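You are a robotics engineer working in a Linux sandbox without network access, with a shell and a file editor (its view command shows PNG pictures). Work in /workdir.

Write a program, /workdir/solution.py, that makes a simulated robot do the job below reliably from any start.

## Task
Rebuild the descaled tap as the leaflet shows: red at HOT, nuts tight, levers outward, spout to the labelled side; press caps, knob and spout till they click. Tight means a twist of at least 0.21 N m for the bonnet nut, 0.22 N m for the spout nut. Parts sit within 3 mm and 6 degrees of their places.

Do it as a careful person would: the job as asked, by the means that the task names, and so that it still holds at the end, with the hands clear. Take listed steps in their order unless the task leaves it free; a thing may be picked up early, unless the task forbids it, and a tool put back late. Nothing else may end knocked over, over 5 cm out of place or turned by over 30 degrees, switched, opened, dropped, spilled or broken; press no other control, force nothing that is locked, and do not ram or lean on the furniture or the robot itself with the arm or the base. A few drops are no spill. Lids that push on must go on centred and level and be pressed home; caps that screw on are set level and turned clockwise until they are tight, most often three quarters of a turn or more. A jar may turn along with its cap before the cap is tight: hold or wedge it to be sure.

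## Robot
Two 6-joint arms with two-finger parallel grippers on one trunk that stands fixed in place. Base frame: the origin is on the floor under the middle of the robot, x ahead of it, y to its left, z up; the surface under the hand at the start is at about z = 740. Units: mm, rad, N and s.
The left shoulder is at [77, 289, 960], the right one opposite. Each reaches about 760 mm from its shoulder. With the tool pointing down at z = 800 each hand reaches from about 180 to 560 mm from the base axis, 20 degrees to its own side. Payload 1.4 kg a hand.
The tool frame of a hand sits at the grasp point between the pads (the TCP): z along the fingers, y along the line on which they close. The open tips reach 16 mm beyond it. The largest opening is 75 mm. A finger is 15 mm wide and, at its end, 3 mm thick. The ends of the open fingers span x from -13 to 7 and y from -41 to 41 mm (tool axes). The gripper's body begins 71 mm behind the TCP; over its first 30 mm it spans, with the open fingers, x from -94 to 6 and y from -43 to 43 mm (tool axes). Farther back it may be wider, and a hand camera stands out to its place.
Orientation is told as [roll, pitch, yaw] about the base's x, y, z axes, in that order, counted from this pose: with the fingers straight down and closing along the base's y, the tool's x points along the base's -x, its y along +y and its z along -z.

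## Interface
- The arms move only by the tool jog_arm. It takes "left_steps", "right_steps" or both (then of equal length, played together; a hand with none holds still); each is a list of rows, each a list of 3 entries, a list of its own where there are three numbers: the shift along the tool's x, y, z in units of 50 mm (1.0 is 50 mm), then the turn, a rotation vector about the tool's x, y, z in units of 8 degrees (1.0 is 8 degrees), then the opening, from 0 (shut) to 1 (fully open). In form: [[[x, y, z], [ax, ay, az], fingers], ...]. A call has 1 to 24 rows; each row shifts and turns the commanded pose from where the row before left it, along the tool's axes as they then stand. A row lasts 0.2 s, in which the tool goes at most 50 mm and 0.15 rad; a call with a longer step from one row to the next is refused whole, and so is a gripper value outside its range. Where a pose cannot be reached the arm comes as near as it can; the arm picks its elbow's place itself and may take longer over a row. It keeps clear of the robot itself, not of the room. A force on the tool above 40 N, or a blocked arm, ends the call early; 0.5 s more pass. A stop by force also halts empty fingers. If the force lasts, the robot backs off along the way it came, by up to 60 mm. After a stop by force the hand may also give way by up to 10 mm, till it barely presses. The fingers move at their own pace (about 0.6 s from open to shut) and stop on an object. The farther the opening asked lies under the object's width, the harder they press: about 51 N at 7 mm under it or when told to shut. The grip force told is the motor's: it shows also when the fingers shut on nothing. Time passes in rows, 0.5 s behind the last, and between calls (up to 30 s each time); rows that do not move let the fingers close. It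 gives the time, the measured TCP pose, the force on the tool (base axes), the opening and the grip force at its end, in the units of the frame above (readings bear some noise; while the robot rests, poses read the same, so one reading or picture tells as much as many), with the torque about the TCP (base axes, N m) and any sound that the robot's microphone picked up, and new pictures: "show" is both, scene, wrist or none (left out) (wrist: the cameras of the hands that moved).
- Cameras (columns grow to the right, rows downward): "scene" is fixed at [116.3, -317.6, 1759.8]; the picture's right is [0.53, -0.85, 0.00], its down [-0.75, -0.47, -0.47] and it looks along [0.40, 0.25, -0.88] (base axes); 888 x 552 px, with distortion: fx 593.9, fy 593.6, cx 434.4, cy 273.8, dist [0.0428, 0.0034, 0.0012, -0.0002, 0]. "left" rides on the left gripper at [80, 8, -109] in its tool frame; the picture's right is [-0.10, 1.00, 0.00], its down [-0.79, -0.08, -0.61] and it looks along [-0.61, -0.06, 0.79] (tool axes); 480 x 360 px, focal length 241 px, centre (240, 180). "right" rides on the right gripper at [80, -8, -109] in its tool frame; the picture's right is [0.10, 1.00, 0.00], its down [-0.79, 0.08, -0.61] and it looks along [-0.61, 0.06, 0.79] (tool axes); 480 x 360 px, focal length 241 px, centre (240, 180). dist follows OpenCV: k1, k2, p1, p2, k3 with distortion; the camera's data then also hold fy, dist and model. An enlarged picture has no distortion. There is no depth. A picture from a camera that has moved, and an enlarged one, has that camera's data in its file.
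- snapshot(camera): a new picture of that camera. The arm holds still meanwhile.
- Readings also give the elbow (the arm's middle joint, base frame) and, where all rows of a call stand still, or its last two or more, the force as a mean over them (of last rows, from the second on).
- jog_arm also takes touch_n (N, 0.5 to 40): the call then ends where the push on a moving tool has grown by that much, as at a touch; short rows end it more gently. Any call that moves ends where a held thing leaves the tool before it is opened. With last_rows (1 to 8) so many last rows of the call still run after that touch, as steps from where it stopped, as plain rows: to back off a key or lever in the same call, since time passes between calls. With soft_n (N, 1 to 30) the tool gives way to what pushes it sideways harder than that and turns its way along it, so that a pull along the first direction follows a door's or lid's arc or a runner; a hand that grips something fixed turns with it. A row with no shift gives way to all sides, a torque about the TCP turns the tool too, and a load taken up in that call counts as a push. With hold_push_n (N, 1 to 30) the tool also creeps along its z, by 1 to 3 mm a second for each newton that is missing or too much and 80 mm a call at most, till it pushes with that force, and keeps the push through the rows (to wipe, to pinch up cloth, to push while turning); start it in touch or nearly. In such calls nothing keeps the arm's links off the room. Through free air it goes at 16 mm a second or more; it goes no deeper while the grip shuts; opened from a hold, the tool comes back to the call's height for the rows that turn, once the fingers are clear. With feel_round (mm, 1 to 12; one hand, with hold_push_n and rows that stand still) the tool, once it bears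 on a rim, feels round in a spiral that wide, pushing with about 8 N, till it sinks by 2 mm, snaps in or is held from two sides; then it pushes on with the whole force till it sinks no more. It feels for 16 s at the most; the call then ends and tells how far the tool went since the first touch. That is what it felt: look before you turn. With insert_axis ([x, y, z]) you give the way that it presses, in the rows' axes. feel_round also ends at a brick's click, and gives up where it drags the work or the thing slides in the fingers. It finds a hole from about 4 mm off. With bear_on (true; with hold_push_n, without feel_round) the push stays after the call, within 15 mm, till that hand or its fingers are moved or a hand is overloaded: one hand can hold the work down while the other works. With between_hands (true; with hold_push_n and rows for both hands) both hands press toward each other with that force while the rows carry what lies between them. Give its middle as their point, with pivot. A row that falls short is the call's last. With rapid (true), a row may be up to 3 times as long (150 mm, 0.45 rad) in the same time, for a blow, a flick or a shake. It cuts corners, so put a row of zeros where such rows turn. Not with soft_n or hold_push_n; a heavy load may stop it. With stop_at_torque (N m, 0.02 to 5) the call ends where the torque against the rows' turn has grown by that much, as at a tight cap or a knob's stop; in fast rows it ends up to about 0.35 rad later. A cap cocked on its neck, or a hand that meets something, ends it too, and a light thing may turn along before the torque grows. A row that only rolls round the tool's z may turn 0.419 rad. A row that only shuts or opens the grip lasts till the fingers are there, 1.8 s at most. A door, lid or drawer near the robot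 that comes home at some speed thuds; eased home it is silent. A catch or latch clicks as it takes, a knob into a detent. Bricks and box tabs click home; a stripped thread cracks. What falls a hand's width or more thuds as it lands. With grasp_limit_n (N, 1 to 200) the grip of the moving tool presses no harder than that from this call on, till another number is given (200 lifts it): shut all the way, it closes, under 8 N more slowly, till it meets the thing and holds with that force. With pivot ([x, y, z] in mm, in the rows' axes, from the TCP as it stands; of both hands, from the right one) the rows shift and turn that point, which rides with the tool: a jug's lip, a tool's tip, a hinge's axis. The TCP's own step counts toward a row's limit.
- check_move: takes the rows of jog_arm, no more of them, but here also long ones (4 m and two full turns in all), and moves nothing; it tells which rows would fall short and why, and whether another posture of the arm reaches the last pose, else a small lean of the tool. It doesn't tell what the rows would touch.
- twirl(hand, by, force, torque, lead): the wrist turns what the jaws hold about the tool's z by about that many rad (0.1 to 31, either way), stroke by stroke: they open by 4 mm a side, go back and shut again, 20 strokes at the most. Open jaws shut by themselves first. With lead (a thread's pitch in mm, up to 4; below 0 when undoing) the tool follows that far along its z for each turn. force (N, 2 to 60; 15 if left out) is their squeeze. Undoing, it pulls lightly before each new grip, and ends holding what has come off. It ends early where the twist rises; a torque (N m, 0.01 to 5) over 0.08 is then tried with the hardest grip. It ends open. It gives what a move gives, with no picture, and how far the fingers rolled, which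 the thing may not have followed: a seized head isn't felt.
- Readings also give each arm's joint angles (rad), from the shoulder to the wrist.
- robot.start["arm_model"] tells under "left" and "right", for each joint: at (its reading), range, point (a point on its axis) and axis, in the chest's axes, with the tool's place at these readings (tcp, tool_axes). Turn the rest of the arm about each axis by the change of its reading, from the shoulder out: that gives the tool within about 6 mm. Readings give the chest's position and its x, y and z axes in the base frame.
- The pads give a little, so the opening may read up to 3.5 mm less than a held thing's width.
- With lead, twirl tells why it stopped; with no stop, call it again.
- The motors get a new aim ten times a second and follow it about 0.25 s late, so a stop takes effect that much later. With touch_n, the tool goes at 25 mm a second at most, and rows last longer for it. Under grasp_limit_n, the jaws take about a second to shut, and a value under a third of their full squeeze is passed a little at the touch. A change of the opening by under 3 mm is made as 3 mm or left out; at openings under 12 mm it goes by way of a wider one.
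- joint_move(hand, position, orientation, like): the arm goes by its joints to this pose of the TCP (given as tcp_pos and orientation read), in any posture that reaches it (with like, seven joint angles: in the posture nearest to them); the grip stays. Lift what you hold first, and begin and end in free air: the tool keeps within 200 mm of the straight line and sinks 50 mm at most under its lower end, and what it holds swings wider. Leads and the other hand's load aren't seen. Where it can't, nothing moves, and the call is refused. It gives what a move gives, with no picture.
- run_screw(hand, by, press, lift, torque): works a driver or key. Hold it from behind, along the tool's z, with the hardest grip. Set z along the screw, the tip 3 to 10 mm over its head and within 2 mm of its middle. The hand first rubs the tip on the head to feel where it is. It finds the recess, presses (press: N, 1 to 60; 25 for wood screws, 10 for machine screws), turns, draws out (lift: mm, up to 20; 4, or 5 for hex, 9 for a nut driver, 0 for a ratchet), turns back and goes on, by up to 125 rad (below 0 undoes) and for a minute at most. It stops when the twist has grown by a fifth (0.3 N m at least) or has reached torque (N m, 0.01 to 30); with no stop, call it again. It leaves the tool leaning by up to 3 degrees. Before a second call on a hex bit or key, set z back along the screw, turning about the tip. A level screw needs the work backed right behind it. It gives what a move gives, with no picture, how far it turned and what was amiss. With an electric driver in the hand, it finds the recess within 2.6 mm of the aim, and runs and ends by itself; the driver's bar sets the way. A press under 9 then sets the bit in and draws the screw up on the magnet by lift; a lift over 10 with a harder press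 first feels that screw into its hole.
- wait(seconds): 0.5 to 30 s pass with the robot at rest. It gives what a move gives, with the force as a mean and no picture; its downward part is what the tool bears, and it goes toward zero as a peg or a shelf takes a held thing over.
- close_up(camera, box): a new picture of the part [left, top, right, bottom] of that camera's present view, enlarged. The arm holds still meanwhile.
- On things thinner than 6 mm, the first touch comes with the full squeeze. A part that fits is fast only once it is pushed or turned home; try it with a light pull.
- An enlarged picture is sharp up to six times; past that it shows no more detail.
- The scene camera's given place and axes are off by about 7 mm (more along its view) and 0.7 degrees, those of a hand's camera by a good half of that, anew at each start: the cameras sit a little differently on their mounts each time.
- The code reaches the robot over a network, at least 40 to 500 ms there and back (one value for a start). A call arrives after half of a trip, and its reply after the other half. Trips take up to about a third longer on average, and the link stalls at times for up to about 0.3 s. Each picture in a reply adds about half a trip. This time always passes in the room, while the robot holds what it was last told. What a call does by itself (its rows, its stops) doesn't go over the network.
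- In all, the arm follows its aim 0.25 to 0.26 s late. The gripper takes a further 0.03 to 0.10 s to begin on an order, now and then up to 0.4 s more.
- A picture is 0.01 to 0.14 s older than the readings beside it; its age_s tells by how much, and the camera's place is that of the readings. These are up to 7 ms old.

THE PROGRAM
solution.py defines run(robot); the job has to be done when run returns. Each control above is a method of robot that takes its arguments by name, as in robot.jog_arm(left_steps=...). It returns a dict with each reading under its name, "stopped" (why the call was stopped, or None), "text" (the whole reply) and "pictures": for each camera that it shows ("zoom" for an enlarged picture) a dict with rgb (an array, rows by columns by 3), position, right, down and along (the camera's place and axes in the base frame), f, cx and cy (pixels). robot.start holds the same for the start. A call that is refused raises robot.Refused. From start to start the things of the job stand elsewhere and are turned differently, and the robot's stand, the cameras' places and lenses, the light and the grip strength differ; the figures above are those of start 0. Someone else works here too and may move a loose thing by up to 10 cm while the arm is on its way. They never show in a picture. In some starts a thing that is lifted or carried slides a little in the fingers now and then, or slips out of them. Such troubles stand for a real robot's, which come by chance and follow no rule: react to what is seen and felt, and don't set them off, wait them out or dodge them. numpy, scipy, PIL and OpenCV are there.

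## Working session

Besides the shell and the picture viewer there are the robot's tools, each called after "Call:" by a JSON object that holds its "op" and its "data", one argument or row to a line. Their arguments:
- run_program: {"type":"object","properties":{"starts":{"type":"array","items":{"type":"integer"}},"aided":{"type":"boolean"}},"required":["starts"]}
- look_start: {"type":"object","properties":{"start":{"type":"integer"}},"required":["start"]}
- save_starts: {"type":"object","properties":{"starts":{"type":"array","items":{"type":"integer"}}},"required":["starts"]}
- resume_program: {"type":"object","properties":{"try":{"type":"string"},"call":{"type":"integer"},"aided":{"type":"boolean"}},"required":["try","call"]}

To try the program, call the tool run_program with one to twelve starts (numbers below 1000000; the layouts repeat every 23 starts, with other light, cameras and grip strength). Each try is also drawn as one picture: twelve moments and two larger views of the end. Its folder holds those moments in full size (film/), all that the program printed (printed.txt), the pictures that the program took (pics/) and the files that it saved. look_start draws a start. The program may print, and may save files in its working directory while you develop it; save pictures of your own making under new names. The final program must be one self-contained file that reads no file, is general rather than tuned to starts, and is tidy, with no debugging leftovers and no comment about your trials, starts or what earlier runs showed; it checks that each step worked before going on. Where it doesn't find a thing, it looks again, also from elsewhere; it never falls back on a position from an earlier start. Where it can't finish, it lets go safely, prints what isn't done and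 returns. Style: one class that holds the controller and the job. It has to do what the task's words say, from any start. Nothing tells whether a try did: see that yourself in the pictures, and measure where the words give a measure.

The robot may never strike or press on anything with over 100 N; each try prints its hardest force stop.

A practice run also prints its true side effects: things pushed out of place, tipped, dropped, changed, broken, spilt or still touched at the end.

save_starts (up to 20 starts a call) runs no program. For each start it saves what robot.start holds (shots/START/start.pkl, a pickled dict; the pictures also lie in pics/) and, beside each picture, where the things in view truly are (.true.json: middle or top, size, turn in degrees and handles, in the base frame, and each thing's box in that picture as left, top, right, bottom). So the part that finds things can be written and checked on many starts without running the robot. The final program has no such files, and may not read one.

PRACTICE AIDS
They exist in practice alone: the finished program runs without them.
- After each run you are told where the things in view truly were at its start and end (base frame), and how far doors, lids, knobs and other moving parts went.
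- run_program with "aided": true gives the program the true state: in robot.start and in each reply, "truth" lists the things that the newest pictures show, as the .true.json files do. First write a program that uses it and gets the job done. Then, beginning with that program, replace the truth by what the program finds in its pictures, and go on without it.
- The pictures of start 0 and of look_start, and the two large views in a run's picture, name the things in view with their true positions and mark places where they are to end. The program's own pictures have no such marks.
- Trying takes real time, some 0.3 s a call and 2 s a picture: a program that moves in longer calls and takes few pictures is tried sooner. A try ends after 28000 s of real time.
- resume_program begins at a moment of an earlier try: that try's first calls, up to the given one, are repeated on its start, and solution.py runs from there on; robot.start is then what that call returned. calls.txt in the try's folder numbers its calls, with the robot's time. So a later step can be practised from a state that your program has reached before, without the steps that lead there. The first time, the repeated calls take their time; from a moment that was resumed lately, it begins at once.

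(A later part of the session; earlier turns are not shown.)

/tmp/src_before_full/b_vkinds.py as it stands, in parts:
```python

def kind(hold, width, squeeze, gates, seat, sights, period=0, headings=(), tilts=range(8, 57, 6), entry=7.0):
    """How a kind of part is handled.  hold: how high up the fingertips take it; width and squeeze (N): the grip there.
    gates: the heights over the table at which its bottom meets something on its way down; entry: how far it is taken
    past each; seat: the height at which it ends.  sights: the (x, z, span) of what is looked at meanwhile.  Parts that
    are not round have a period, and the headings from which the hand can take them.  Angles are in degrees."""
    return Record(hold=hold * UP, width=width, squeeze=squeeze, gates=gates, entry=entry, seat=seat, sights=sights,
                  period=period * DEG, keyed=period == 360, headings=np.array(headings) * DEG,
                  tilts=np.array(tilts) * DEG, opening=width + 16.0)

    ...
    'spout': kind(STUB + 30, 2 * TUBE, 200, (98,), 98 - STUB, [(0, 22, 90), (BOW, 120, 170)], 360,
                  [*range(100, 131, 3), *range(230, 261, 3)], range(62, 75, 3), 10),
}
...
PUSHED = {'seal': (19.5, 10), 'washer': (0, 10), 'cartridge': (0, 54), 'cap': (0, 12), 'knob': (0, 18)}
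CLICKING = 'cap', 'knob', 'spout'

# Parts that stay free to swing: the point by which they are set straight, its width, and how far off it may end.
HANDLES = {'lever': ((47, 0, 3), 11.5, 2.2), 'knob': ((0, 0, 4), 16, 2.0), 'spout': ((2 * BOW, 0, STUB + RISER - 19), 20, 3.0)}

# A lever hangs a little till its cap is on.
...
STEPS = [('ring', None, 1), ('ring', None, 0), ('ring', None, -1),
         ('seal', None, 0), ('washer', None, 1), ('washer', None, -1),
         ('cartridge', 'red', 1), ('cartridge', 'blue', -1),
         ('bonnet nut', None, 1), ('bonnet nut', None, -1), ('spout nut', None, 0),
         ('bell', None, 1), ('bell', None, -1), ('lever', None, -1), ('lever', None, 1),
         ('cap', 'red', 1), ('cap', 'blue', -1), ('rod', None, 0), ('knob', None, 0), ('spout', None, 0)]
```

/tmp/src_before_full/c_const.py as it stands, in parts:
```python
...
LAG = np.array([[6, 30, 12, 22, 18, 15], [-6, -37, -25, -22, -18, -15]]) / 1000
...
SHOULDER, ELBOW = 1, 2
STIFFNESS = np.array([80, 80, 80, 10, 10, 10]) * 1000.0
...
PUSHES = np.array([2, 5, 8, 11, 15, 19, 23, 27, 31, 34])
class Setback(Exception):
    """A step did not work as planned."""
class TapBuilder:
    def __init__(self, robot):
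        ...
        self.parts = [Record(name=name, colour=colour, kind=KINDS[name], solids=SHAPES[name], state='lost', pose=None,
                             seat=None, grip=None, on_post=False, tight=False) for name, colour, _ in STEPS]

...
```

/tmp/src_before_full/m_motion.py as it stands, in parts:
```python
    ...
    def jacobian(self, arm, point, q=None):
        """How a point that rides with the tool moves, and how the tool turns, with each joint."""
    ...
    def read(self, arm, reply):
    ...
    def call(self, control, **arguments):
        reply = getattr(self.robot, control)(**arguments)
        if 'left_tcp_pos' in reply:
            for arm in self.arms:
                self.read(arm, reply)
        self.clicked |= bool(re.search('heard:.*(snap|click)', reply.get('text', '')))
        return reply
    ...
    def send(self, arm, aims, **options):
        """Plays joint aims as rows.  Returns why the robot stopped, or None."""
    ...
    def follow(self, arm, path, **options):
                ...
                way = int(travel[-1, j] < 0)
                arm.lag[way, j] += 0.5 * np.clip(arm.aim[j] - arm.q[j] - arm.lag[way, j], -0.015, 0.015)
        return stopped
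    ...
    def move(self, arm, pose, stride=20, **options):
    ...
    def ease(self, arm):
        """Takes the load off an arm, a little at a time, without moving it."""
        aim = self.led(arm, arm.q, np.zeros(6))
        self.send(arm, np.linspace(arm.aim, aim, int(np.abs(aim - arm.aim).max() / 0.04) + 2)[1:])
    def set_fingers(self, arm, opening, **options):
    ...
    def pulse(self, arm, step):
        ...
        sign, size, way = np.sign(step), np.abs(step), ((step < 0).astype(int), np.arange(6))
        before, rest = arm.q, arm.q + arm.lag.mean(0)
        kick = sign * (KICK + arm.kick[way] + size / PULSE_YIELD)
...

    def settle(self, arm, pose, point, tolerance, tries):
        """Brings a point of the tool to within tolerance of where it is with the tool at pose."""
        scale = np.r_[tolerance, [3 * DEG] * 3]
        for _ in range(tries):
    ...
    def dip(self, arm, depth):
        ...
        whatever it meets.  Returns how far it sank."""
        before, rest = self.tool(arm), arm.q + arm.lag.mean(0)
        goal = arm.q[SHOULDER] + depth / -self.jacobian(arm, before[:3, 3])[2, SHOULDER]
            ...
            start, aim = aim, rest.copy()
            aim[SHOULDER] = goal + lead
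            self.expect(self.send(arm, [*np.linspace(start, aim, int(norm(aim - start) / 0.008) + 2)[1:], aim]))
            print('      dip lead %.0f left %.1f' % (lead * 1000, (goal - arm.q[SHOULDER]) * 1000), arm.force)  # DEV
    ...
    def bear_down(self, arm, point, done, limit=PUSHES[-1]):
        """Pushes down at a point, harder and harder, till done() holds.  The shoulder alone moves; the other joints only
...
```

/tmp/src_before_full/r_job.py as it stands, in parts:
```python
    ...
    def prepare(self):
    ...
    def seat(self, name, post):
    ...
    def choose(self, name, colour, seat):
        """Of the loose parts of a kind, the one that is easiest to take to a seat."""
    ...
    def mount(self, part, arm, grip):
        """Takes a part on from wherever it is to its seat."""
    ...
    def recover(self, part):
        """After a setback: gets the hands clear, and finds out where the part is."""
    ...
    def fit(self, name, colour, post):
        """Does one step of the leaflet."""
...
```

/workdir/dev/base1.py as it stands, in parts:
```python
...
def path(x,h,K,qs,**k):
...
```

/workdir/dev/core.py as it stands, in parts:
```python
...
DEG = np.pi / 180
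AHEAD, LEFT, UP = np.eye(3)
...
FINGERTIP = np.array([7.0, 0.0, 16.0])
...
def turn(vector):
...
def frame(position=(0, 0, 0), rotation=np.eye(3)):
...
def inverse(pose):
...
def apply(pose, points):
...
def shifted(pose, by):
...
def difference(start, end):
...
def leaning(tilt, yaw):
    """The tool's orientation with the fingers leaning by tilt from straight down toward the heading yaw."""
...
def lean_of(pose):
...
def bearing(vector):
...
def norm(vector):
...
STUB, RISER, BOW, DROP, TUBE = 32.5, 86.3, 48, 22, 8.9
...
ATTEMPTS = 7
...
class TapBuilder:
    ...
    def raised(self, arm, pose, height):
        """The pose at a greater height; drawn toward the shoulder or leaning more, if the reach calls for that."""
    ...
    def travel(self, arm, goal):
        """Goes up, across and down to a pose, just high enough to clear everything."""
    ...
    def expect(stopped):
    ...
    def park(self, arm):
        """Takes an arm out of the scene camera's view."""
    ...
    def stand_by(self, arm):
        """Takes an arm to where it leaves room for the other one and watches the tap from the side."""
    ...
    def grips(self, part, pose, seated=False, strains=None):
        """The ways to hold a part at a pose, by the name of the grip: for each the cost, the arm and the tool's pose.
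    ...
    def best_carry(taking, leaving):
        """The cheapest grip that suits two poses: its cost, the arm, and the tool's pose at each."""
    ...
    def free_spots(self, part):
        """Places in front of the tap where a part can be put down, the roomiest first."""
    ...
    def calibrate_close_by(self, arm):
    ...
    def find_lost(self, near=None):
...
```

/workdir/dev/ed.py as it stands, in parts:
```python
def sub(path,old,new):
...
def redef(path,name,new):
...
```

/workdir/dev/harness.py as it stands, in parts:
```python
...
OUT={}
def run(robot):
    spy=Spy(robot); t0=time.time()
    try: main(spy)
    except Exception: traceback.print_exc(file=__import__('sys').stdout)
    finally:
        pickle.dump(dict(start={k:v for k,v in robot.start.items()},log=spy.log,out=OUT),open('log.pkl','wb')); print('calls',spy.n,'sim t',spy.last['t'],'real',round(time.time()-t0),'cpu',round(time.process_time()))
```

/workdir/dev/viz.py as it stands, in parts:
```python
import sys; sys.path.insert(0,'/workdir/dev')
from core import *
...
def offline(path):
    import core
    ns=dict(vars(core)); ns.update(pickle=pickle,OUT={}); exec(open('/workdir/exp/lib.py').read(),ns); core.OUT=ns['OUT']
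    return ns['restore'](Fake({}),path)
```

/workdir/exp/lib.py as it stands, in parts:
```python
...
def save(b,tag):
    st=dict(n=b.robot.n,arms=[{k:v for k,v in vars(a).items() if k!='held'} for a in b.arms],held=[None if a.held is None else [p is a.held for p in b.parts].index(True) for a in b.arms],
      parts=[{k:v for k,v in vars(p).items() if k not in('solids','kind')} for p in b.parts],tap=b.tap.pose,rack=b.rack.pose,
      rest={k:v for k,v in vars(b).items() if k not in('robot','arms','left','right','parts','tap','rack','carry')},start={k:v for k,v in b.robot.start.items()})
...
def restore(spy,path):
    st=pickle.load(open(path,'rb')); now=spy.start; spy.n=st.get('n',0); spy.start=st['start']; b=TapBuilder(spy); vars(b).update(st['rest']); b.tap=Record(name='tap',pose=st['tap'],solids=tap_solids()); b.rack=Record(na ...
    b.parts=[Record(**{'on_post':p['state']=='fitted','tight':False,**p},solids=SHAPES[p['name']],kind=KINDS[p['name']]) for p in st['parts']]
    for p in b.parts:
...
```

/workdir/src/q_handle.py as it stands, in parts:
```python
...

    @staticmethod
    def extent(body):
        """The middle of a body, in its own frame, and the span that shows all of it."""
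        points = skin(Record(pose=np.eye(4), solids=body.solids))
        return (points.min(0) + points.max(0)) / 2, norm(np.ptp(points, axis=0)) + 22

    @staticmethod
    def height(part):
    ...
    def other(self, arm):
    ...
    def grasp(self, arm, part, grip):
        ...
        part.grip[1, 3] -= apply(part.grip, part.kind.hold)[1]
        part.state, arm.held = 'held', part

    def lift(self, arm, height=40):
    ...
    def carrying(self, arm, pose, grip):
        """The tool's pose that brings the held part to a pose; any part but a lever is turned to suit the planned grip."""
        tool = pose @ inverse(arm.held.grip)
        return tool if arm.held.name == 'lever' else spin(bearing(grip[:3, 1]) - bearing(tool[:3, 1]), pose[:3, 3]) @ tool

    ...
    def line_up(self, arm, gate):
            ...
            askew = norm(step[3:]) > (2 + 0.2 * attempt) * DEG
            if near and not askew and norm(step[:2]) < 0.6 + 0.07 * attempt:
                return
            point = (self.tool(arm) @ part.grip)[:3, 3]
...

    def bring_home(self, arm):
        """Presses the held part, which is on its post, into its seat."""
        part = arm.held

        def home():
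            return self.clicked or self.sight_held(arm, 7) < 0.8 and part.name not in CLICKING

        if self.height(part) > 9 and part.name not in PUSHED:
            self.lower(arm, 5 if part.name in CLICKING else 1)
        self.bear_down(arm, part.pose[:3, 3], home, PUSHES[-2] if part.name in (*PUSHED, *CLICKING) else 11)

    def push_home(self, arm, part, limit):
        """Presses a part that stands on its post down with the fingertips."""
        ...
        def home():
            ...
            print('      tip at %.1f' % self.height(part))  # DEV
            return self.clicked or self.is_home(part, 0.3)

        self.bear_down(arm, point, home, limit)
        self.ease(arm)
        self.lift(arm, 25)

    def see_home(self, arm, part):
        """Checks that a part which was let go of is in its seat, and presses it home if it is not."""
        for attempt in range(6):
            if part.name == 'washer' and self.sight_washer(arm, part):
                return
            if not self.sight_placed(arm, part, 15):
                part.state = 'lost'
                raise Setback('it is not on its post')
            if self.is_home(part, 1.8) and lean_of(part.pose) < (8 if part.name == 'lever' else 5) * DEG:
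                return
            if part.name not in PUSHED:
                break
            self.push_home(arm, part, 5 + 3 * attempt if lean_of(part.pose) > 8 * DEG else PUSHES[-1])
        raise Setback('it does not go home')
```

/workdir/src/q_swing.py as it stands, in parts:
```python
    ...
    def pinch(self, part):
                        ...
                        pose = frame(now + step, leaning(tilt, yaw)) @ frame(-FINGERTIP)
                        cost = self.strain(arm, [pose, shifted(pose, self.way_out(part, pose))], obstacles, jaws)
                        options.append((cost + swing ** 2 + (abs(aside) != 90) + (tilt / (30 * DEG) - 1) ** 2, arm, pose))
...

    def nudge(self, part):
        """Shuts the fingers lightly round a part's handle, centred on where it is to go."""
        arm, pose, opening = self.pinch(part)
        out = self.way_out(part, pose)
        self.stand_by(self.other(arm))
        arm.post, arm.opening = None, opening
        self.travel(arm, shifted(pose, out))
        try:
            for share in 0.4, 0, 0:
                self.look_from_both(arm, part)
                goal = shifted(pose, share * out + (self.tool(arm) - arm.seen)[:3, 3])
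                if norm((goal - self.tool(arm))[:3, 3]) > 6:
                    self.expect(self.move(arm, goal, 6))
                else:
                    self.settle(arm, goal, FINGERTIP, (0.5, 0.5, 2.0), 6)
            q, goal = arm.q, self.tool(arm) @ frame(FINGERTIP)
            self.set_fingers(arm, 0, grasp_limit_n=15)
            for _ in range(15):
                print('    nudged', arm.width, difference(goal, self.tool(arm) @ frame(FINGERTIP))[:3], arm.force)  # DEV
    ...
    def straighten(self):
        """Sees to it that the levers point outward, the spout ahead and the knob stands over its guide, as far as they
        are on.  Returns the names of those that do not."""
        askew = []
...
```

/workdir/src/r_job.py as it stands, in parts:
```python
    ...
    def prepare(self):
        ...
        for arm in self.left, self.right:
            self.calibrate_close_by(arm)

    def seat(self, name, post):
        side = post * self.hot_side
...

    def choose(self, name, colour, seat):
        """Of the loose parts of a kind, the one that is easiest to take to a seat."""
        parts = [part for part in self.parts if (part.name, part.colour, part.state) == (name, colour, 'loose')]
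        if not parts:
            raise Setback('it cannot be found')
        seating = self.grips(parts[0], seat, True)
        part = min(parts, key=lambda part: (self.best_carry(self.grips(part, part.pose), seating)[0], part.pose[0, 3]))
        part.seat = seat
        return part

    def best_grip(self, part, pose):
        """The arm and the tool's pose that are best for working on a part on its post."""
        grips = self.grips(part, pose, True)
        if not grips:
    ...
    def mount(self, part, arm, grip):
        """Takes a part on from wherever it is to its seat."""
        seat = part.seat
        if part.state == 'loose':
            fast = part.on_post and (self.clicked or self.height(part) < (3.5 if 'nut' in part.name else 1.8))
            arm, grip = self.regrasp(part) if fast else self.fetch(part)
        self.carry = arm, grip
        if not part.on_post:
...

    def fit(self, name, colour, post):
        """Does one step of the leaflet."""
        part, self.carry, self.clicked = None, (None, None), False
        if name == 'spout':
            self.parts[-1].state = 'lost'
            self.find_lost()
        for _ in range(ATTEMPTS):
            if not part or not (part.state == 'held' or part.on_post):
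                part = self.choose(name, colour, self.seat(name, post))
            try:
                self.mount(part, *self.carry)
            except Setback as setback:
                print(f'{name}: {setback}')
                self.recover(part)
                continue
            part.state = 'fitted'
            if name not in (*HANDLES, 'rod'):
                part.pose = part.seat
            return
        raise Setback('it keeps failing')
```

```bash
cd /workdir && cat > dev/t1.py <<'E'
from viz import *
L=pickle.load(open('runs/044_start4/log.pkl','rb'))
for d in L['out']['bow']:
    t=[x for x in d['truth'] if 'swan' in x['name']][0]
    lv=[x['yaw'] for x in d['truth'] if 'lever' in x['name']]
    print(d['n'],t['centre'],t['yaw'],t['tilt'],t['foot_top_z'],lv,'| est',d['pose'][:3,3].round(1),round(bearing(d['pose'][:3,0])/DEG,1),round(lean_of(d['pose'])/DEG,1))
for e in L['out']['ends']:
    n,arm,held,q,goal,trav,aim,err=e
    if arm=='left': print(n,held,'aim-q',((aim-q)*1000).round().astype(int),'way',np.sign(trav).astype(int),'err',(err*[1,1,1,57,57,57]).round(1))
E
python3 dev/t1.py | cut -c1-170
```

```text
1794 [468.0, -100.0, 928.0] -92.0 1 [838.0, 1018.0] [-88.0, 90.0] | est [ 513.2 -101.6  841. ] 179.4 1.7
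1806 [473.0, -100.0, 925.0] -90.0 1 [835.0, 1015.0] [-88.0, 90.0] | est [ 520.1 -103.6  838.2] -179.5 0.9
1818 [473.0, -101.0, 931.0] -89.0 2 [841.0, 1021.0] [-88.0, 90.0] | est [ 519.7 -102.8  844.4] -178.5 1.0
1829 [470.0, -100.0, 929.0] -90.0 2 [838.0, 1019.0] [-88.0, 90.0] | est [ 517.9 -102.2  842.4] -179.2 1.2
1841 [470.0, -101.0, 927.0] -90.0 1 [838.0, 1017.0] [-88.0, 90.0] | est [ 519.6 -102.4  841. ] -179.1 0.7
1853 [474.0, -101.0, 929.0] -89.0 1 [840.0, 1018.0] [-88.0, 90.0] | est [ 521.8 -102.7  842.9] -178.3 1.3
1864 [471.0, -101.0, 929.0] -90.0 2 [839.0, 1018.0] [-88.0, 90.0] | est [ 520.6 -102.6  842.6] -178.7 0.7
1875 [472.0, -101.0, 928.0] -90.0 2 [838.0, 1018.0] [-88.0, 90.0] | est [ 521.2 -102.   842.3] -179.2 1.6
1886 [471.0, -100.0, 927.0] -91.0 2 [837.0, 1017.0] [-88.0, 90.0] | est [ 520.8 -103.   841.9] -179.8 2.0
1897 [470.0, -101.0, 927.0] -92.0 2 [836.0, 1017.0] [-88.0, 90.0] | est [ 519.9 -103.6  842. ] 179.3 2.5
1908 [470.0, -100.0, 926.0] -92.0 3 [835.0, 1017.0] [-88.0, 90.0] | est [ 519.9 -103.   841.5] 179.2 3.1
1919 [471.0, -102.0, 929.0] -92.0 1 [839.0, 1018.0] [-88.0, 90.0] | est [ 520.4 -104.6  841.8] 179.7 0.6
1930 [472.0, -100.0, 926.0] -92.0 2 [836.0, 1015.0] [-88.0, 90.0] | est [ 521.2 -103.1  839.9] 179.3 1.7
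1939 [469.0, -98.0, 928.0] -91.0 3 [837.0, 1019.0] [-88.0, 90.0] | est [ 515.1 -100.   840.7] -179.6 1.5
1951 [472.0, -100.0, 923.0] -91.0 1 [834.0, 1013.0] [-88.0, 90.0] | est [ 521.1 -103.6  837.5] -179.7 1.7
1963 [474.0, -102.0, 932.0] -90.0 1 [843.0, 1021.0] [-88.0, 90.0] | est [ 522.4 -104.6  846. ] -178.7 0.9
1970 [474.0, -102.0, 915.0] -90.0 2 [825.0, 1005.0] [-88.0, 90.0] | est [ 520.4 -104.1  827.4] -178.8 1.0
1978 [474.0, -102.0, 896.0] -90.0 2 [805.0, 986.0] [-88.0, 90.0] | est [ 520.  -104.5  806.6] -178.9 1.5
1985 [474.0, -102.0, 896.0] -90.0 2 [805.0, 986.0] [-88.0, 90.0] | est [ 519.9 -109.2  804.7] -178.6 1.5
1992 [475.0, -102.0, 895.0] -90.0 2 [805.0, 986.0] [-88.0, 90.0] | est [ 517.1 -105.3  803.4] -178.5 1.7
1999 [473.0, -100.0, 894.0] -90.0 0 [805.0, 983.0] [-88.0, 90.0] | est [ 515.2 -105.3  801.1] -178.4 1.6
2006 [473.0, -100.0, 894.0] -90.0 0 [805.0, 983.0] [-88.0, 90.0] | est [ 514.2 -110.   798.2] -179.9 3.1
2013 [473.0, -100.0, 894.0] -90.0 0 [805.0, 983.0] [-88.0, 90.0] | est [ 509.2 -106.7  792.2] -179.6 3.1
2020 [473.0, -100.0, 894.0] -90.0 0 [805.0, 983.0] [-88.0, 90.0] | est [ 509.8 -113.2  785.4] -179.8 7.6
2054 [473.0, -100.0, 894.0] -90.0 0 [805.0, 983.0] [-88.0, 90.0] | est [ 523.1 -111.   802.2] -179.0 7.4
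2061 [473.0, -100.0, 894.0] -90.0 0 [805.0, 983.0] [-88.0, 90.0] | est [ 519.  -110.5  803. ] -179.3 4.5
2068 [473.0, -100.0, 894.0] -90.0 0 [805.0, 983.0] [-88.0, 90.0] | est [ 517.3 -103.8  801.9] -178.8 0.8
2075 [473.0, -100.0, 894.0] -90.0 0 [805.0, 983.0] [-88.0, 90.0] | est [ 514.9 -105.7  799.6] -178.9 0.3
2082 [473.0, -100.0, 894.0] -90.0 0 [805.0, 983.0] [-88.0, 90.0] | est [ 513.9 -105.5  798.1] -178.8 0.4
2089 [473.0, -100.0, 894.0] -90.0 0 [805.0, 983.0] [-88.0, 90.0] | est [ 509.1 -105.7  790.6] -178.7 1.5
2096 [473.0, -100.0, 894.0] -90.0 0 [805.0, 983.0] [-88.0, 90.0] | est [ 508.2 -102.1  788. ] -178.8 3.7
1763 None aim-q [ 1  8  2 -6  7  9] way [0 0 0 0 0 0] err [-0.2 -0.5  5.6 -0.1 -0.7 -0.6]
1771 None aim-q [  0  29  13 -28 -13 -12] way [ 1  1  1 -1  1  1] err [ 1.3  1.1 -1.   0.2  0.7  0.9]
1773 None aim-q [  6  31 -31 -25  13  12] way [ 1  1 -1 -1  1  1] err [-2.   0.5 -2.2  0.1  0.4  0.3]
1775 None aim-q [  4  30 -30 -20  12  10] way [ 1  1 -1 -1  1  1] err [-0.2 -0.7 -0.6  0.  -0.   0.1]
1784 spout aim-q [ -2 -48 -33  28 -17   9] way [-1 -1 -1  1 -1 -1] err [-0.8  1.7 -8.7  0.9  0.3  0.3]
1788 spout aim-q [ -1  17  12 -48  -1  14] way [ 1  1  1 -1  1  1] err [ -2.3   1.8 -10.6   1.4   1.   -0.3]
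1795 spout aim-q [ -2  22  11 -30  -5   0] way [ 1  1  1 -1  1  1] err [-0.8  0.1 -5.1  0.5  0.5  0.1]
1807 spout aim-q [ -1  14  21 -42  -5  -1] way [ 1  1  1 -1  1  1] err [-0.1  0.2 -7.4  0.8  1.   0.2]
1830 spout aim-q [  0  23  13 -36  -7   7] way [ 1  1  1 -1  1  1] err [ 0.3  1.6 -4.8  0.8  0.3  0.1]
1842 spout aim-q [ -1  22  10 -42   0   6] way [ 1  1  1 -1  1  1] err [-1.6  0.9 -6.1  0.8  0.6 -0.2]
1909 spout aim-q [ -1  15  14 -33  -8  13] way [ 1  1  1 -1  1  1] err [ 1.   0.5 -7.6  0.9 -0.1 -0.1]
1932 spout aim-q [ -1 -44 -50  18  -3  -2] way [-1 -1 -1  1 -1 -1] err [ -5.3   3.5 -12.1   1.1   1.6   0. ]
1933 spout aim-q [  2  17   7 -45  -4  15] way [ 1  1  1 -1  1  1] err [ -0.9   3.5 -10.9   1.4   0.7  -0.1]
1940 spout aim-q [ -1  18  13 -54  -4  14] way [ 1  1  1 -1  1  1] err [-0.4  1.1 -4.1  0.9  0.1 -0.2]
1952 spout aim-q [ -1  16  13 -54  -7   7] way [ 1  1  1 -1  1  1] err [ 0.1  1.2 -5.3  0.8  0.2  0.1]
1971 spout aim-q [ -2  16  13 -41  -4  -2] way [-1  1  1 -1 -1 -1] err [ 0.5 -0.7 -2.6  0.1  0.   0.1]
2025 None aim-q [ -4 -38  16  34  -9 -17] way [-1 -1  1  1 -1 -1] err [ 2.2 -1.7  6.8 -0.8 -0.8 -0.3]
2028 None aim-q [ -3  14  21 -29   9 -10] way [ 1  1  1 -1  1  1] err [ 3.4 -4.6  1.9 -0.9 -0.5  0.1]
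2104 None aim-q [-3  1  0 -5  9  9] way [0 0 0 0 0 0] err [ 2.2 -2.1  7.6 -0.1 -1.5 -0.9]
2110 None aim-q [  2  -9  23 -30   8  12] way [ 1 -1  1 -1  1  1] err [ 3.1 -1.9  4.6 -0.4 -0.9 -0.7]
2117 None aim-q [ -7 -11  18 -27 -13 -12] way [ 1 -1  1 -1  1  1] err [ 3.6  0.3  1.6  0.6 -0.7  0.5]
```

```bash
cd /workdir && python3 - <<'E'
import pickle,glob
L=pickle.load(open('/workdir/runs/044_start4/log.pkl','rb'))
for e in L['log']:
    if 'heard' in e['reply'].get('text','') or 'snap' in e['reply'].get('text','').replace('snapshot',''): print('HEARD',e['n'],e['name'])
for e in L['log']:
    r=e['reply']
    if e['n'] in (1993,1994,2000): print(e['n'],e['name'],[k for k in r],'\n',r['text'][:1500],'\n')
E
grep -n "heard" runs/044_start4/calls.txt | tail -5; grep -n "^199[0-9]\|^200[01]" runs/044_start4/calls.txt | cut -c1-160
```

```text
1993 jog_arm ['stopped', 'text', 't', 'left_tcp_pos', 'left_orientation', 'left_contact_force', 'left_wrist_torque', 'left_width', 'left_grasp_force', 'left_joint angles', 'left_elbow', 'right_tcp_pos', 'right_orientation', 'right_contact_force', 'right_wrist_torque', 'right_width', 'right_grasp_force', 'right_joint angles', 'right_elbow', "left joints allow a turn about the tool's z of", 'chest position', 'chest axes', 'truth'] 
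 t: 3470.1
left_tcp_pos: [510.4, -97.8, 888.2]
left_orientation: [0.058, -1.115, -1.197]
left_contact_force: [-4.8, 4.9, 13.0]
left_wrist_torque: [-0.09, -0.05, 0.0]
left_width: 18.1
left_grasp_force: 52.5
left_joint angles: [0.618, 0.735, 0.0, 1.567, -0.22, 1.112, -0.272]
left_elbow: [221.2, 185.9, 1155.9]
right_tcp_pos: [352.2, -339.2, 945.7]
right_orientation: [-0.054, -0.504, 1.002]
right_contact_force: [-0.1, -0.1, 0.5]
right_wrist_torque: [0.03, -0.01, 0.0]
right_width: 74.7
right_grasp_force: 0.0
right_joint angles: [-0.26, -0.056, 0.0, 2.023, 0.951, 1.112, -1.194]
right_elbow: [64.9, -301.0, 1223.9]
left joints allow a turn about the tool's z of: [1.745, -2.269]
chest position: [-0.2, 0.0, 960.1]
chest axes: [[1.0, 0.0, 0.0003], [0.0, 1.0, -0.0001], [-0.0003, 0.0001, 1.0]] 

1994 close_up ['stopped', 'text', '2.30 times; it has an f, cx and cy of its own', 'truth'] 
 2.30 times; it has an f, cx and cy of its own 

2000 jog_arm ['stopped', 'text', 't', 'left_tcp_pos', 'left_orientation', 'left_contact_force', 'left_wrist_torque', 'left_width', 'left_grasp_force', 'left_joint angles', 'left_elbow', 'right_tcp_pos', 'right_orientation', 'right_contact_force', 'right_wrist_torque', 'right_width', 'right_grasp_force', 'right_joint angles', 'right_elbow', "left joints allow a turn about the tool's z of", 'chest position', 'chest axes', 'truth'] 
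 t: 3475.8
left_tcp_pos: [507.6, -95.4, 884.8]
left_orientation: [0.021, -1.112, -1.194]
left_contact_force: [-6.4, 7.3, 19.1]
left_wrist_torque: [-0.25, -0.27, -0.08]
left_width: 17.8
left_grasp_force: 53.5
left_joint angles: [0.609, 0.738, 0.0, 1.569, -0.206, 1.073, -0.283]
left_elbow: [221.9, 187.0, 1154.9]
right_tcp_pos: [352.4, -339.2, 945.7]
right_orientation: [-0.054, -0.504, 1.002]
right_contact_force: [-0.5, 0.6, -0.6]
right_wrist_torque: [-0.01, 0.03, -0.02]
right_width: 74.7
right_grasp_force: 0.1
right_joint angles: [-0.26, -0.054, 0.0, 2.023, 0.949, 1.112, -1.194]
right_elbow: [64.9, -301.0, 1223.9]
left joints allow a turn about the tool's z of: [1.745, -2.443]
chest position: [-0.3, 0.1, 960.1]
chest axes: [[1.0, 0.0, 0.0005], [0.0, 1.0, -0.0002], [-0.0005, 0.0002, 1.0]] 

1990:1990 3467.1 s close_up
1991:1991 3467.4 s close_up
1992:1992 3467.8 s close_up
1993:1993 3470.1 s jog_arm
1994:1994 3470.4 s close_up
1995:1995 3471.8 s close_up
1996:1996 3472.2 s close_up
1997:1997 3472.8 s close_up
1998:1998 3473.2 s close_up
1999:1999 3473.6 s close_up
2000:2000 3475.8 s jog_arm
2001:2001 3476.0 s close_up
```

```bash
cd /workdir && python3 - <<'E'
import sys; sys.path.insert(0,'/workdir/dev')
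from ed import *
M='src/m_motion.py'; H='src/q_handle.py'; S='src/q_swing.py'; J='src/r_job.py'; K='src/b_vkinds.py'
redef(M,'led','''    @staticmethod
    def led(arm, q, travel=0.0):
        """The aim that brings the joints to q against their load, and their friction when they move the way of travel."""
        middle, half = arm.lag.mean(0) + (arm.held.sag if arm.held else 0), (arm.lag[0] - arm.lag[1]) / 2
        return q + middle + half * np.clip(travel / 0.001, -1, 1)
''')
print(open(M).read().count('@staticmethod\n    @staticmethod'))
sub(M,'''                arm.lag[way, j] += 0.5 * np.clip(arm.aim[j] - arm.q[j] - arm.lag[way, j], -0.015, 0.015)''',
'''                arm.lag[way, j] += 0.5 * np.clip((arm.aim - self.led(arm, arm.q, travel[-1]))[j], -0.015, 0.015)''')
sub(M,'aim = self.led(arm, arm.q, np.zeros(6))','aim = self.led(arm, arm.q)')
sub(M,'before, rest = arm.q, arm.q + arm.lag.mean(0)','before, rest = arm.q, self.led(arm, arm.q)')
sub(M,'before, rest = self.tool(arm), arm.q + arm.lag.mean(0)','before, rest = self.tool(arm), self.led(arm, arm.q)')
sub(M,'''            aim[SHOULDER] = goal + lead
''','''            aim[SHOULDER] = goal + lead + (arm.held.sag[SHOULDER] if arm.held else 0)
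''')
sub(M,'''    def settle(self, arm, pose, point, tolerance, tries):''','''    def settle(self, arm, pose, point, tolerance, tries, slack=3 * DEG):''')
sub(M,'scale = np.r_[tolerance, [3 * DEG] * 3]','scale = np.r_[tolerance, 3 * DEG, 3 * DEG, slack]')
redef(M,'bear_down','''    def bear_down(self, arm, point, done, limit, listening=False):
        """Pushes down at a point, harder and harder, till done() holds.  The shoulder alone moves; the other joints only
        take up their share of the load.  A click between two calls would go unheard, so while it is listening for one,
        each push rises and falls within a call.  Returns whether done() came to hold."""
        rest, bend = self.led(arm, arm.q), -self.jacobian(arm, point)[2] / STIFFNESS
        for force in PUSHES[PUSHES <= limit]:
            rest[SHOULDER] = arm.q[SHOULDER] + LAG[0, SHOULDER]
            aim = rest + force * bend
            aims = [*np.linspace(arm.aim, aim, 5)[1:], aim]
            if listening:
                aims += [aim] * 5 + list(np.linspace(aim, rest + 0.5 * force * bend, 4)[1:])
            self.expect(self.send(arm, aims))
            print('    bear', force, arm.force)  # DEV
            if done():
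                return True
        return False
''')
sub('src/c_const.py','on_post=False, tight=False)','on_post=False, tight=False, sag=0.0)')
sub(H,'''        part.state, arm.held = 'held', part
''','''        part.sag = WEIGHTS.get(part.name, 0) * self.jacobian(arm, part.pose[:3, 3])[2] / STIFFNESS
        part.state, arm.held = 'held', part
''')
sub(K,'''CLICKING = 'cap', 'knob', 'spout'
''','''CLICKING = 'cap', 'knob', 'spout'

# What the parts weigh (N), where that is enough to bend the arm.
WEIGHTS = {'spout': 1.3}
''')
sub(K,''', 'knob': ((0, 0, 4), 16, 2.0), 'spout': ((2 * BOW, 0, STUB + RISER - 19), 20, 3.0)}''',''', 'knob': ((0, 0, 4), 16, 2.0)}''')
sub(K,'''tilts=range(8, 57, 6), entry=7.0):''','''tilts=range(8, 57, 6), entry=7.0, play=0.6):''')
sub(K,'''past each; seat: the height at which it ends.  sights: the (x, z, span) of what is looked at meanwhile.  Parts that
    are not round have a period, and the headings from which the hand can take them.  Angles are in degrees."""
    return Record(hold=hold * UP, width=width, squeeze=squeeze, gates=gates, entry=entry, seat=seat, sights=sights,
                  period=period * DEG,''','''past each; play: how far off it may be there; seat: the height at which it ends.  sights: the (x, z, span) of what is
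    looked at meanwhile.  Parts that are not round have a period, and the headings from which the hand can take them.
    Angles are in degrees."""
    return Record(hold=hold * UP, width=width, squeeze=squeeze, gates=gates, entry=entry, play=play, seat=seat,
                  sights=sights, period=period * DEG,''')
sub(K,'range(62, 75, 3), 10),','range(62, 75, 3), 10, 1.3),')
sub(H,'norm(step[:2]) < 0.6 + 0.07 * attempt:\n                return','norm(step[:2]) < part.kind.play + 0.07 * attempt:\n                return')
sub(H,'''        """The tool's pose that brings the held part to a pose; any part but a lever is turned to suit the planned grip."""
        tool = pose @ inverse(arm.held.grip)
        return tool if arm.held.name == 'lever' else''','''        """The tool's pose that brings the held part to a pose; a round part is turned to suit the planned grip."""
        tool = pose @ inverse(arm.held.grip)
        return tool if arm.held.kind.keyed else''')
redef(H,'bring_home','''    def bring_home(self, arm):
        """Presses the held part, which is on its post, into its seat.  The spout is only lowered: it is not in line yet."""
        part, clicking = arm.held, arm.held.name in CLICKING

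        def home():
            return self.clicked or self.sight_held(arm, 7) < 0.8 and not clicking

        if self.height(part) > 9 and part.name not in PUSHED:
            self.lower(arm, 4 if clicking else 1)
        if part.name != 'spout':
            self.bear_down(arm, part.pose[:3, 3], home, PUSHES[-2] if part.name in PUSHED else 11, clicking)
''')
sub(H,'''        self.bear_down(arm, point, home, limit)
''','''        self.bear_down(arm, point, home, limit, part.name in CLICKING)
''')
redef(H,'is_home','''    def approach(self, arm, part, pose, out):
        """Takes the tool to a pose near a part on the tap, from a shift away, correcting it by what its camera sees."""
        self.stand_by(self.other(arm))
        arm.post = None
        self.travel(arm, self.raised(arm, shifted(pose, out), 0))
        for share in 0.4, 0, 0:
            self.look_from_both(arm, part)
            goal = self.tool(arm) @ inverse(arm.seen) @ shifted(pose, share * out)
            print('    approach', share, difference(self.tool(arm), goal) * [1, 1, 1, 57, 57, 57])  # DEV
            if norm((goal - self.tool(arm))[:3, 3]) > 6:
                self.expect(self.move(arm, goal, 6))
            else:
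                self.settle(arm, goal, FINGERTIP, (0.6, 0.6, 2.0), 6, 0.5 * DEG)

    def press_spout(self, part):
        """Takes the spout by the foot of its bow, from above, so that the flat pads swing it into line, and presses it
        home.  It cannot be turned once it has clicked."""
        arm, point = self.right, apply(part.seat, (STUB + RISER + self.height(part)) * UP)
        pose = frame(point + 7 * part.seat[:3, 0], leaning(22 * DEG, bearing(-part.seat[:3, 0]))) @ frame(-FINGERTIP)
        arm.opening = 60
        self.approach(arm, part, pose, 70 * UP)
        try:
            self.set_fingers(arm, 0, grasp_limit_n=part.kind.squeeze)
            print('    width', arm.width, difference(pose, self.tool(arm)) * [1, 1, 1, 57, 57, 57])  # DEV
            if not self.is_gripping(arm, part):
                raise Setback('the fingers missed it')
            self.bear_down(arm, point, lambda: self.clicked, PUSHES[-2], True)
        finally:
            self.ease(arm)
            self.set_fingers(arm, 60)
            self.move(arm, self.raised(arm, shifted(self.tool(arm), 70 * UP), 0), 7)
        self.stand_by(arm)
''')
sub(H,"return self.clicked or self.is_home(part, 0.3)","return self.clicked or self.height(part) < 0.3 and part.name not in CLICKING")
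redef(H,'see_home','''    def see_home(self, arm, part):
        """Checks that a part which was let go of is in its seat, and presses it home if it is not.  A part that is down and
        has had two pushes of full force without a sound must have clicked unheard."""
        for attempt in range(6):
            if part.name == 'washer' and self.sight_washer(arm, part):
                return
            if not self.sight_placed(arm, part, 15):
                part.state = 'lost'
                raise Setback('it is not on its post')
            down = self.height(part) < 1.8 and lean_of(part.pose) < (8 if part.name == 'lever' else 5) * DEG
            if down and (self.clicked or attempt >= 2 or part.name not in CLICKING):
                return
            if part.name == 'spout':
                self.press_spout(part)
            elif part.name in PUSHED:
                self.push_home(arm, part, 5 + 3 * attempt if lean_of(part.pose) > 8 * DEG else PUSHES[-1])
            else:
                break
        raise Setback('it does not go home')
''')
redef(S,'nudge','''    def nudge(self, part):
        """Shuts the fingers lightly round a part's handle, centred on where it is to go, and holds the hand there."""
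        arm, pose, opening = self.pinch(part)
        arm.opening = opening
        try:
            self.approach(arm, part, pose, 40 * UP)
            q, before = arm.q, self.tool(arm)
            self.set_fingers(arm, 0, grasp_limit_n=15)
            for _ in range(6):
                print('    nudged', arm.width, apply(inverse(before) @ self.tool(arm), FINGERTIP) - FINGERTIP, arm.force)  # DEV
                if abs(apply(inverse(before) @ self.tool(arm), FINGERTIP)[1]) < 0.6:
                    break
                self.expect(self.send(arm, [arm.aim + share * (q - arm.q) for share in (0.5, 1, 1)]))
        finally:
            self.ease(arm)
            self.set_fingers(arm, opening)
            self.move(arm, self.raised(arm, shifted(self.tool(arm), 40 * UP), 0), 7)
''')
sub(S,'[pose, shifted(pose, self.way_out(part, pose))]','[pose, shifted(pose, 40 * UP)]')
sub(S,'''the levers point outward, the spout ahead and the knob stands over its guide, as far as they
        are on.  Returns''','''the levers point outward and the knob stands over its guide, as far as they are on.
        Returns''')
sub(J,"if name not in (*HANDLES, 'rod'):","if name not in (*HANDLES, 'rod', 'spout'):")
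sub('exp/lib.py',"'tight':False,","'tight':False,'sag':0.0,")
E
grep -n "is_home\|lag.mean" src/*.py; sed -n '/def led/,+3p' src/m_motion.py; grep -B2 "def led" src/m_motion.py; cat dev/ed.py
```

```text
0
src/m_motion.py:116:        middle, half = arm.lag.mean(0) + (arm.held.sag if arm.held else 0), (arm.lag[0] - arm.lag[1]) / 2
    def led(arm, q, travel=0.0):
        """The aim that brings the joints to q against their load, and their friction when they move the way of travel."""
        middle, half = arm.lag.mean(0) + (arm.held.sag if arm.held else 0), (arm.lag[0] - arm.lag[1]) / 2
        return q + middle + half * np.clip(travel / 0.001, -1, 1)

    @staticmethod
    def led(arm, q, travel=0.0):
def sub(path,old,new):
    path='/workdir/'+path; s=open(path).read(); assert s.count(old)==1,(path,old,s.count(old)); open(path,'w').write(s.replace(old,new))
def redef(path,name,new):
    """replace method/function `name` by new text"""
    import re
    path='/workdir/'+path; L=open(path).read().split('\n')
    i=[k for k,l in enumerate(L) if re.match(r'\s*def %s\('%name,l) and len(l)-len(l.lstrip())<=4]; assert len(i)==1,(name,i); i=i[0]
    ind=len(L[i])-len(L[i].lstrip()); j=i+1
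    while j<len(L) and (not L[j].strip() or len(L[j])-len(L[j].lstrip())>ind): j+=1
    while not L[j-1].strip(): j-=1
    if L[i-1].strip()=='@staticmethod': i-=1
    new=new.strip('\n')
    open(path,'w').write('\n'.join(L[:i]+([new] if new else [])+L[j+(0 if new else 1):]))
```

```bash
cd /workdir && python3 - <<'E'
import sys; sys.path.insert(0,'/workdir/dev')
from ed import *
M='src/m_motion.py'; H='src/q_handle.py'; S='src/q_swing.py'; J='src/r_job.py'; K='src/b_vkinds.py'
sub(M,'''        reply = getattr(self.robot, control)(**arguments)
''','''        try:
            reply = getattr(self.robot, control)(**arguments)
        except self.robot.Refused as refusal:
            raise Setback(f'the robot refused: {refusal}') from refusal
''')
redef(J,'choose','''    def choose(self, name, colour, seat):
        """Of the loose parts of a kind, the one that is easiest to take to a seat."""
        parts = [part for part in self.parts if (part.name, part.colour) == (name, colour)]
        if not any(part.state == 'loose' for part in parts):
            self.find_lost()
        parts = [part for part in parts if part.state == 'loose']
        if not parts:
            raise Setback('it cannot be found')
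        seating = self.grips(parts[0], seat, True)
        part = min(parts, key=lambda part: (self.best_carry(self.grips(part, part.pose), seating)[0], part.pose[0, 3]))
        part.seat = seat
        return part
''')
sub(J,'''        seat = part.seat
        if part.state == 'loose':
''','''        seat = part.seat
        if part.state == 'loose' and part.on_post and part.name == 'spout':
            return self.see_home(arm, part)
        if part.state == 'loose':
''')
redef(J,'fit','''    def fit(self, name, colour, post):
        """Does one step of the leaflet."""
        part, self.carry, self.clicked = None, (None, None), False
        if name == 'spout':
            self.parts[-1].state = 'lost'
        for attempt in range(ATTEMPTS):
            try:
                if part and attempt:
                    self.recover(part)
                if not part or not (part.state == 'held' or part.on_post):
                    part = self.choose(name, colour, self.seat(name, post))
                self.mount(part, *self.carry)
            except Setback as setback:
                print(f'{name}: {setback}')
                continue
            part.state = 'fitted'
            if name not in (*HANDLES, 'rod', 'spout'):
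                part.pose = part.seat
            return
        raise Setback(f'the {name} could not be fitted')

    def withdraw(self, arm):
        """Leaves what a hand still holds on its post or on the table, and takes the hand away."""
        arm.in_step, part = False, arm.held
        if part and (part.on_post or not self.is_gripping(arm, part)):
            self.let_go(arm, self.tool(arm) @ part.grip)
        elif part:
            stop = frame(self.free_spots(part)[0][0], turn(bearing((self.tool(arm) @ part.grip)[:3, 0]) * UP))
            self.put_down(arm, stop, self.tool(arm))
        self.park(arm)

    def run(self):
        steps, askew = list(STEPS), []
        try:
            self.prepare()
            while steps:
                self.fit(*steps[0])
                steps.pop(0)
                askew = self.straighten()
                save(self, str(len(STEPS) - len(steps) - 1))  # DEV
        except Setback as setback:
            print(f'Stopped: {setback}.')
        for arm in sorted(self.arms, key=lambda arm: arm.post is not None):
            try:
                self.withdraw(arm)
            except Setback as setback:
                print(f'The {arm.name} hand could not be taken away: {setback}.')
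        undone = [f'fit the {colour} {name}' if colour else f'fit a {name}' for name, colour, _ in steps]
        undone += [f'straighten a {name}' for name in askew]
        print('Not done: ' + ', '.join(undone) + '.' if undone else 'The tap is rebuilt.')
''')
sub(J,'''            self.calibrate_close_by(arm)
''','''            self.calibrate_close_by(arm)
        save(self, 'cal')  # DEV
''')
open('/workdir/src/z_run.py','w').write('''

def run(robot):
    TapBuilder(robot).run()
''')
sub('exp/lib.py',"rack=b.rack.pose,","rack=b.rack and b.rack.pose,")
E
cat > exp/full.py <<'X'
def main(spy):
    TapBuilder(spy).run()
X
dev/go.sh 038_start4 18 19 20
```

```text
== checkpoint 18 call 1760 t 3157.3
```

Call:
{"op": "resume_program", "data": {
  "try": "038_start4",
  "call": 1760
}}

```text
start 4: the program ran to its end; ended at 3333 s after 107 calls; force stops 0; side effects: none; picture: runs/045_start4/film.png
truly, at the start (base frame, mm): trim ring middle [406.0, -224.0, 744.0], turned -99.0 degrees; trim ring middle [378.0, -322.0, 744.0], turned -89.0 degrees; trim ring middle [421.0, -468.0, 744.0], turned -68.0 degrees; seat washer middle [407.0, 106.0, 745.0], turned -110.0 degrees; red cartridge middle [585.0, 220.0, 791.0], turned -90.0 degrees; valve bell middle [456.0, -318.0, 761.0], turned -94.0 degrees; tap lever middle [654.0, -234.0, 746.0], turned -107.0 degrees; seat washer middle [395.0, 159.0, 745.0], turned -57.0 degrees; blue cartridge middle [585.0, 275.0, 791.0], turned -90.0 degrees; valve bell middle [466.0, -394.0, 761.0], turned -99.0 degrees; tap lever middle [647.0, -447.0, 746.0], turned -127.0 degrees; spout seal middle [421.0, 46.0, 745.0], turned -59.0 degrees; lift rod middle [585.0, 165.0, 785.0], turned -90.0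 degrees; bonnet nut middle [490.0, 169.0, 747.0], turned -106.0 degrees; red index cap middle [553.0, -404.0, 746.0], turned -92.0 degrees; bonnet nut middle [437.0, 271.0, 747.0], turned -120.0 degrees
truly, at the end (base frame, mm): trim ring middle [519.0, -101.0, 794.0], turned -101.0 degrees; trim ring middle [519.0, -24.0, 794.0], turned -54.0 degrees; trim ring middle [520.0, -176.0, 794.0], turned -29.0 degrees; valve bell middle [519.0, -24.0, 819.0], turned -58.0 degrees; tap lever middle [521.0, -202.0, 846.0], turned -88.0 degrees; valve bell middle [519.0, -176.0, 819.0], turned -70.0 degrees; tap lever middle [520.0, 2.0, 846.0], turned 90.0 degrees; lift rod middle [553.0, -101.0, 835.0], turned -89.0 degrees; red index cap middle [520.0, -24.0, 860.0], turned -49.0 degrees; blue index cap middle [520.0, -176.0, 860.0], turned -48.0 degrees; spout nut middle [520.0, -100.0, 818.0], turned -36.0 degrees; swan neck spout middle [472.0, -109.0, 894.0], turned -80.0 degrees; rod knob middle [553.0, -101.0, 882.0], turned -68.0 degrees
    spout [  0.47 -80.58   5.48] 0.82
    bow 0.43 -178.3
## spout left  tilt 68 yaw -63 -65 call 1768
    take 1 [579.3  113.09 744.03] [-28.54  53.95  25.31   0.42   0.91   0.87]
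    take 0.35 [577.27 112.04 744.09] [-8.57 19.5   6.88  0.13  0.22  0.16]
    take 0.07 [577.9  112.21 744.06] [-2.45  2.98  1.41 -0.02 -0.24  0.04]
    settled [-0.56  0.13  0.61  1.09 -0.45  0.7 ]
    width 18.1 53.2
    held cam [-4.75 -1.24 -0.67] grip change [ 1.94 -3.18  0.89 -0.46  0.2   0.01] [0.74]
    line_up 98 h 14.5 [  3.89   3.95 -10.46   0.03  -0.47   1.29]
    held cam [-4.35 -2.42 -2.24] grip change [-0.43  0.85  0.13 -0.71 -0.23  0.06] [0.73]
    line_up 98 h 3.5 [ 0.19  0.95 -0.    0.7   0.25  0.85]
      dip lead 27 left 2.0 [-2.2  1.1  0.8]
      dip lead 31 left 1.0 [-2.1  1.7 -0.3]
    held cam [-3.11 -2.81 -1.49] grip change [-0.04  0.52 -0.3   0.73 -0.52 -0.11] [0.82]
    gate 98 at -9.1 [-0.52  0.12  0.    0.73  0.37 -0.  ]
    placed [-0.52  0.12 23.38  0.73  0.37 -1.34] [0.62 0.49 0.49 0.49 0.52 0.5  0.47]
spout: it is not on its post
    spout [-10.1  -57.87   5.55] 0.39
    spout [-11.33  80.08   5.58] 0.49
    spout [-12.6  -77.54   5.72] 0.41
    spout [ -8.97 -58.01   5.56] 0.5
    spout [-11.54  80.4    5.66] 0.46
    spout [-12.25 -78.17   5.83] 0.44
spout: it cannot be found
spout: the robot refused: 1.0013333333333332 is not a number from 0 to 1
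spout: the robot refused: 1.0013333333333332 is not a number from 0 to 1
spout: the robot refused: 1.0013333333333332 is not a number from 0 to 1
spout: the robot refused: 1.0013333333333332 is not a number from 0 to 1
spout: the robot refused: 1.0013333333333332 is not a number from 0 to 1
Traceback (most recent call last):
  File "solution.py", line 1997, in run
    try: main(spy)
         ~~~~^^^^^
  File "solution.py", line 2033, in main
    fit_simple(b,STEPS[i]); save(b,str(i))
    ~~~~~~~~~~^^^^^^^^^^^^
  File "solution.py", line 2028, in fit_simple
    def fit_simple(b,step): b.fit(*step); print('askew',b.straighten())
                            ~~~~~^^^^^^^
  File "solution.py", line 1945, in fit
    raise Setback(f'the {name} could not be fitted')
<run_path>.Setback: the spout could not be fitted
calls 1862 sim t 3332.3 real 155 cpu 31
```

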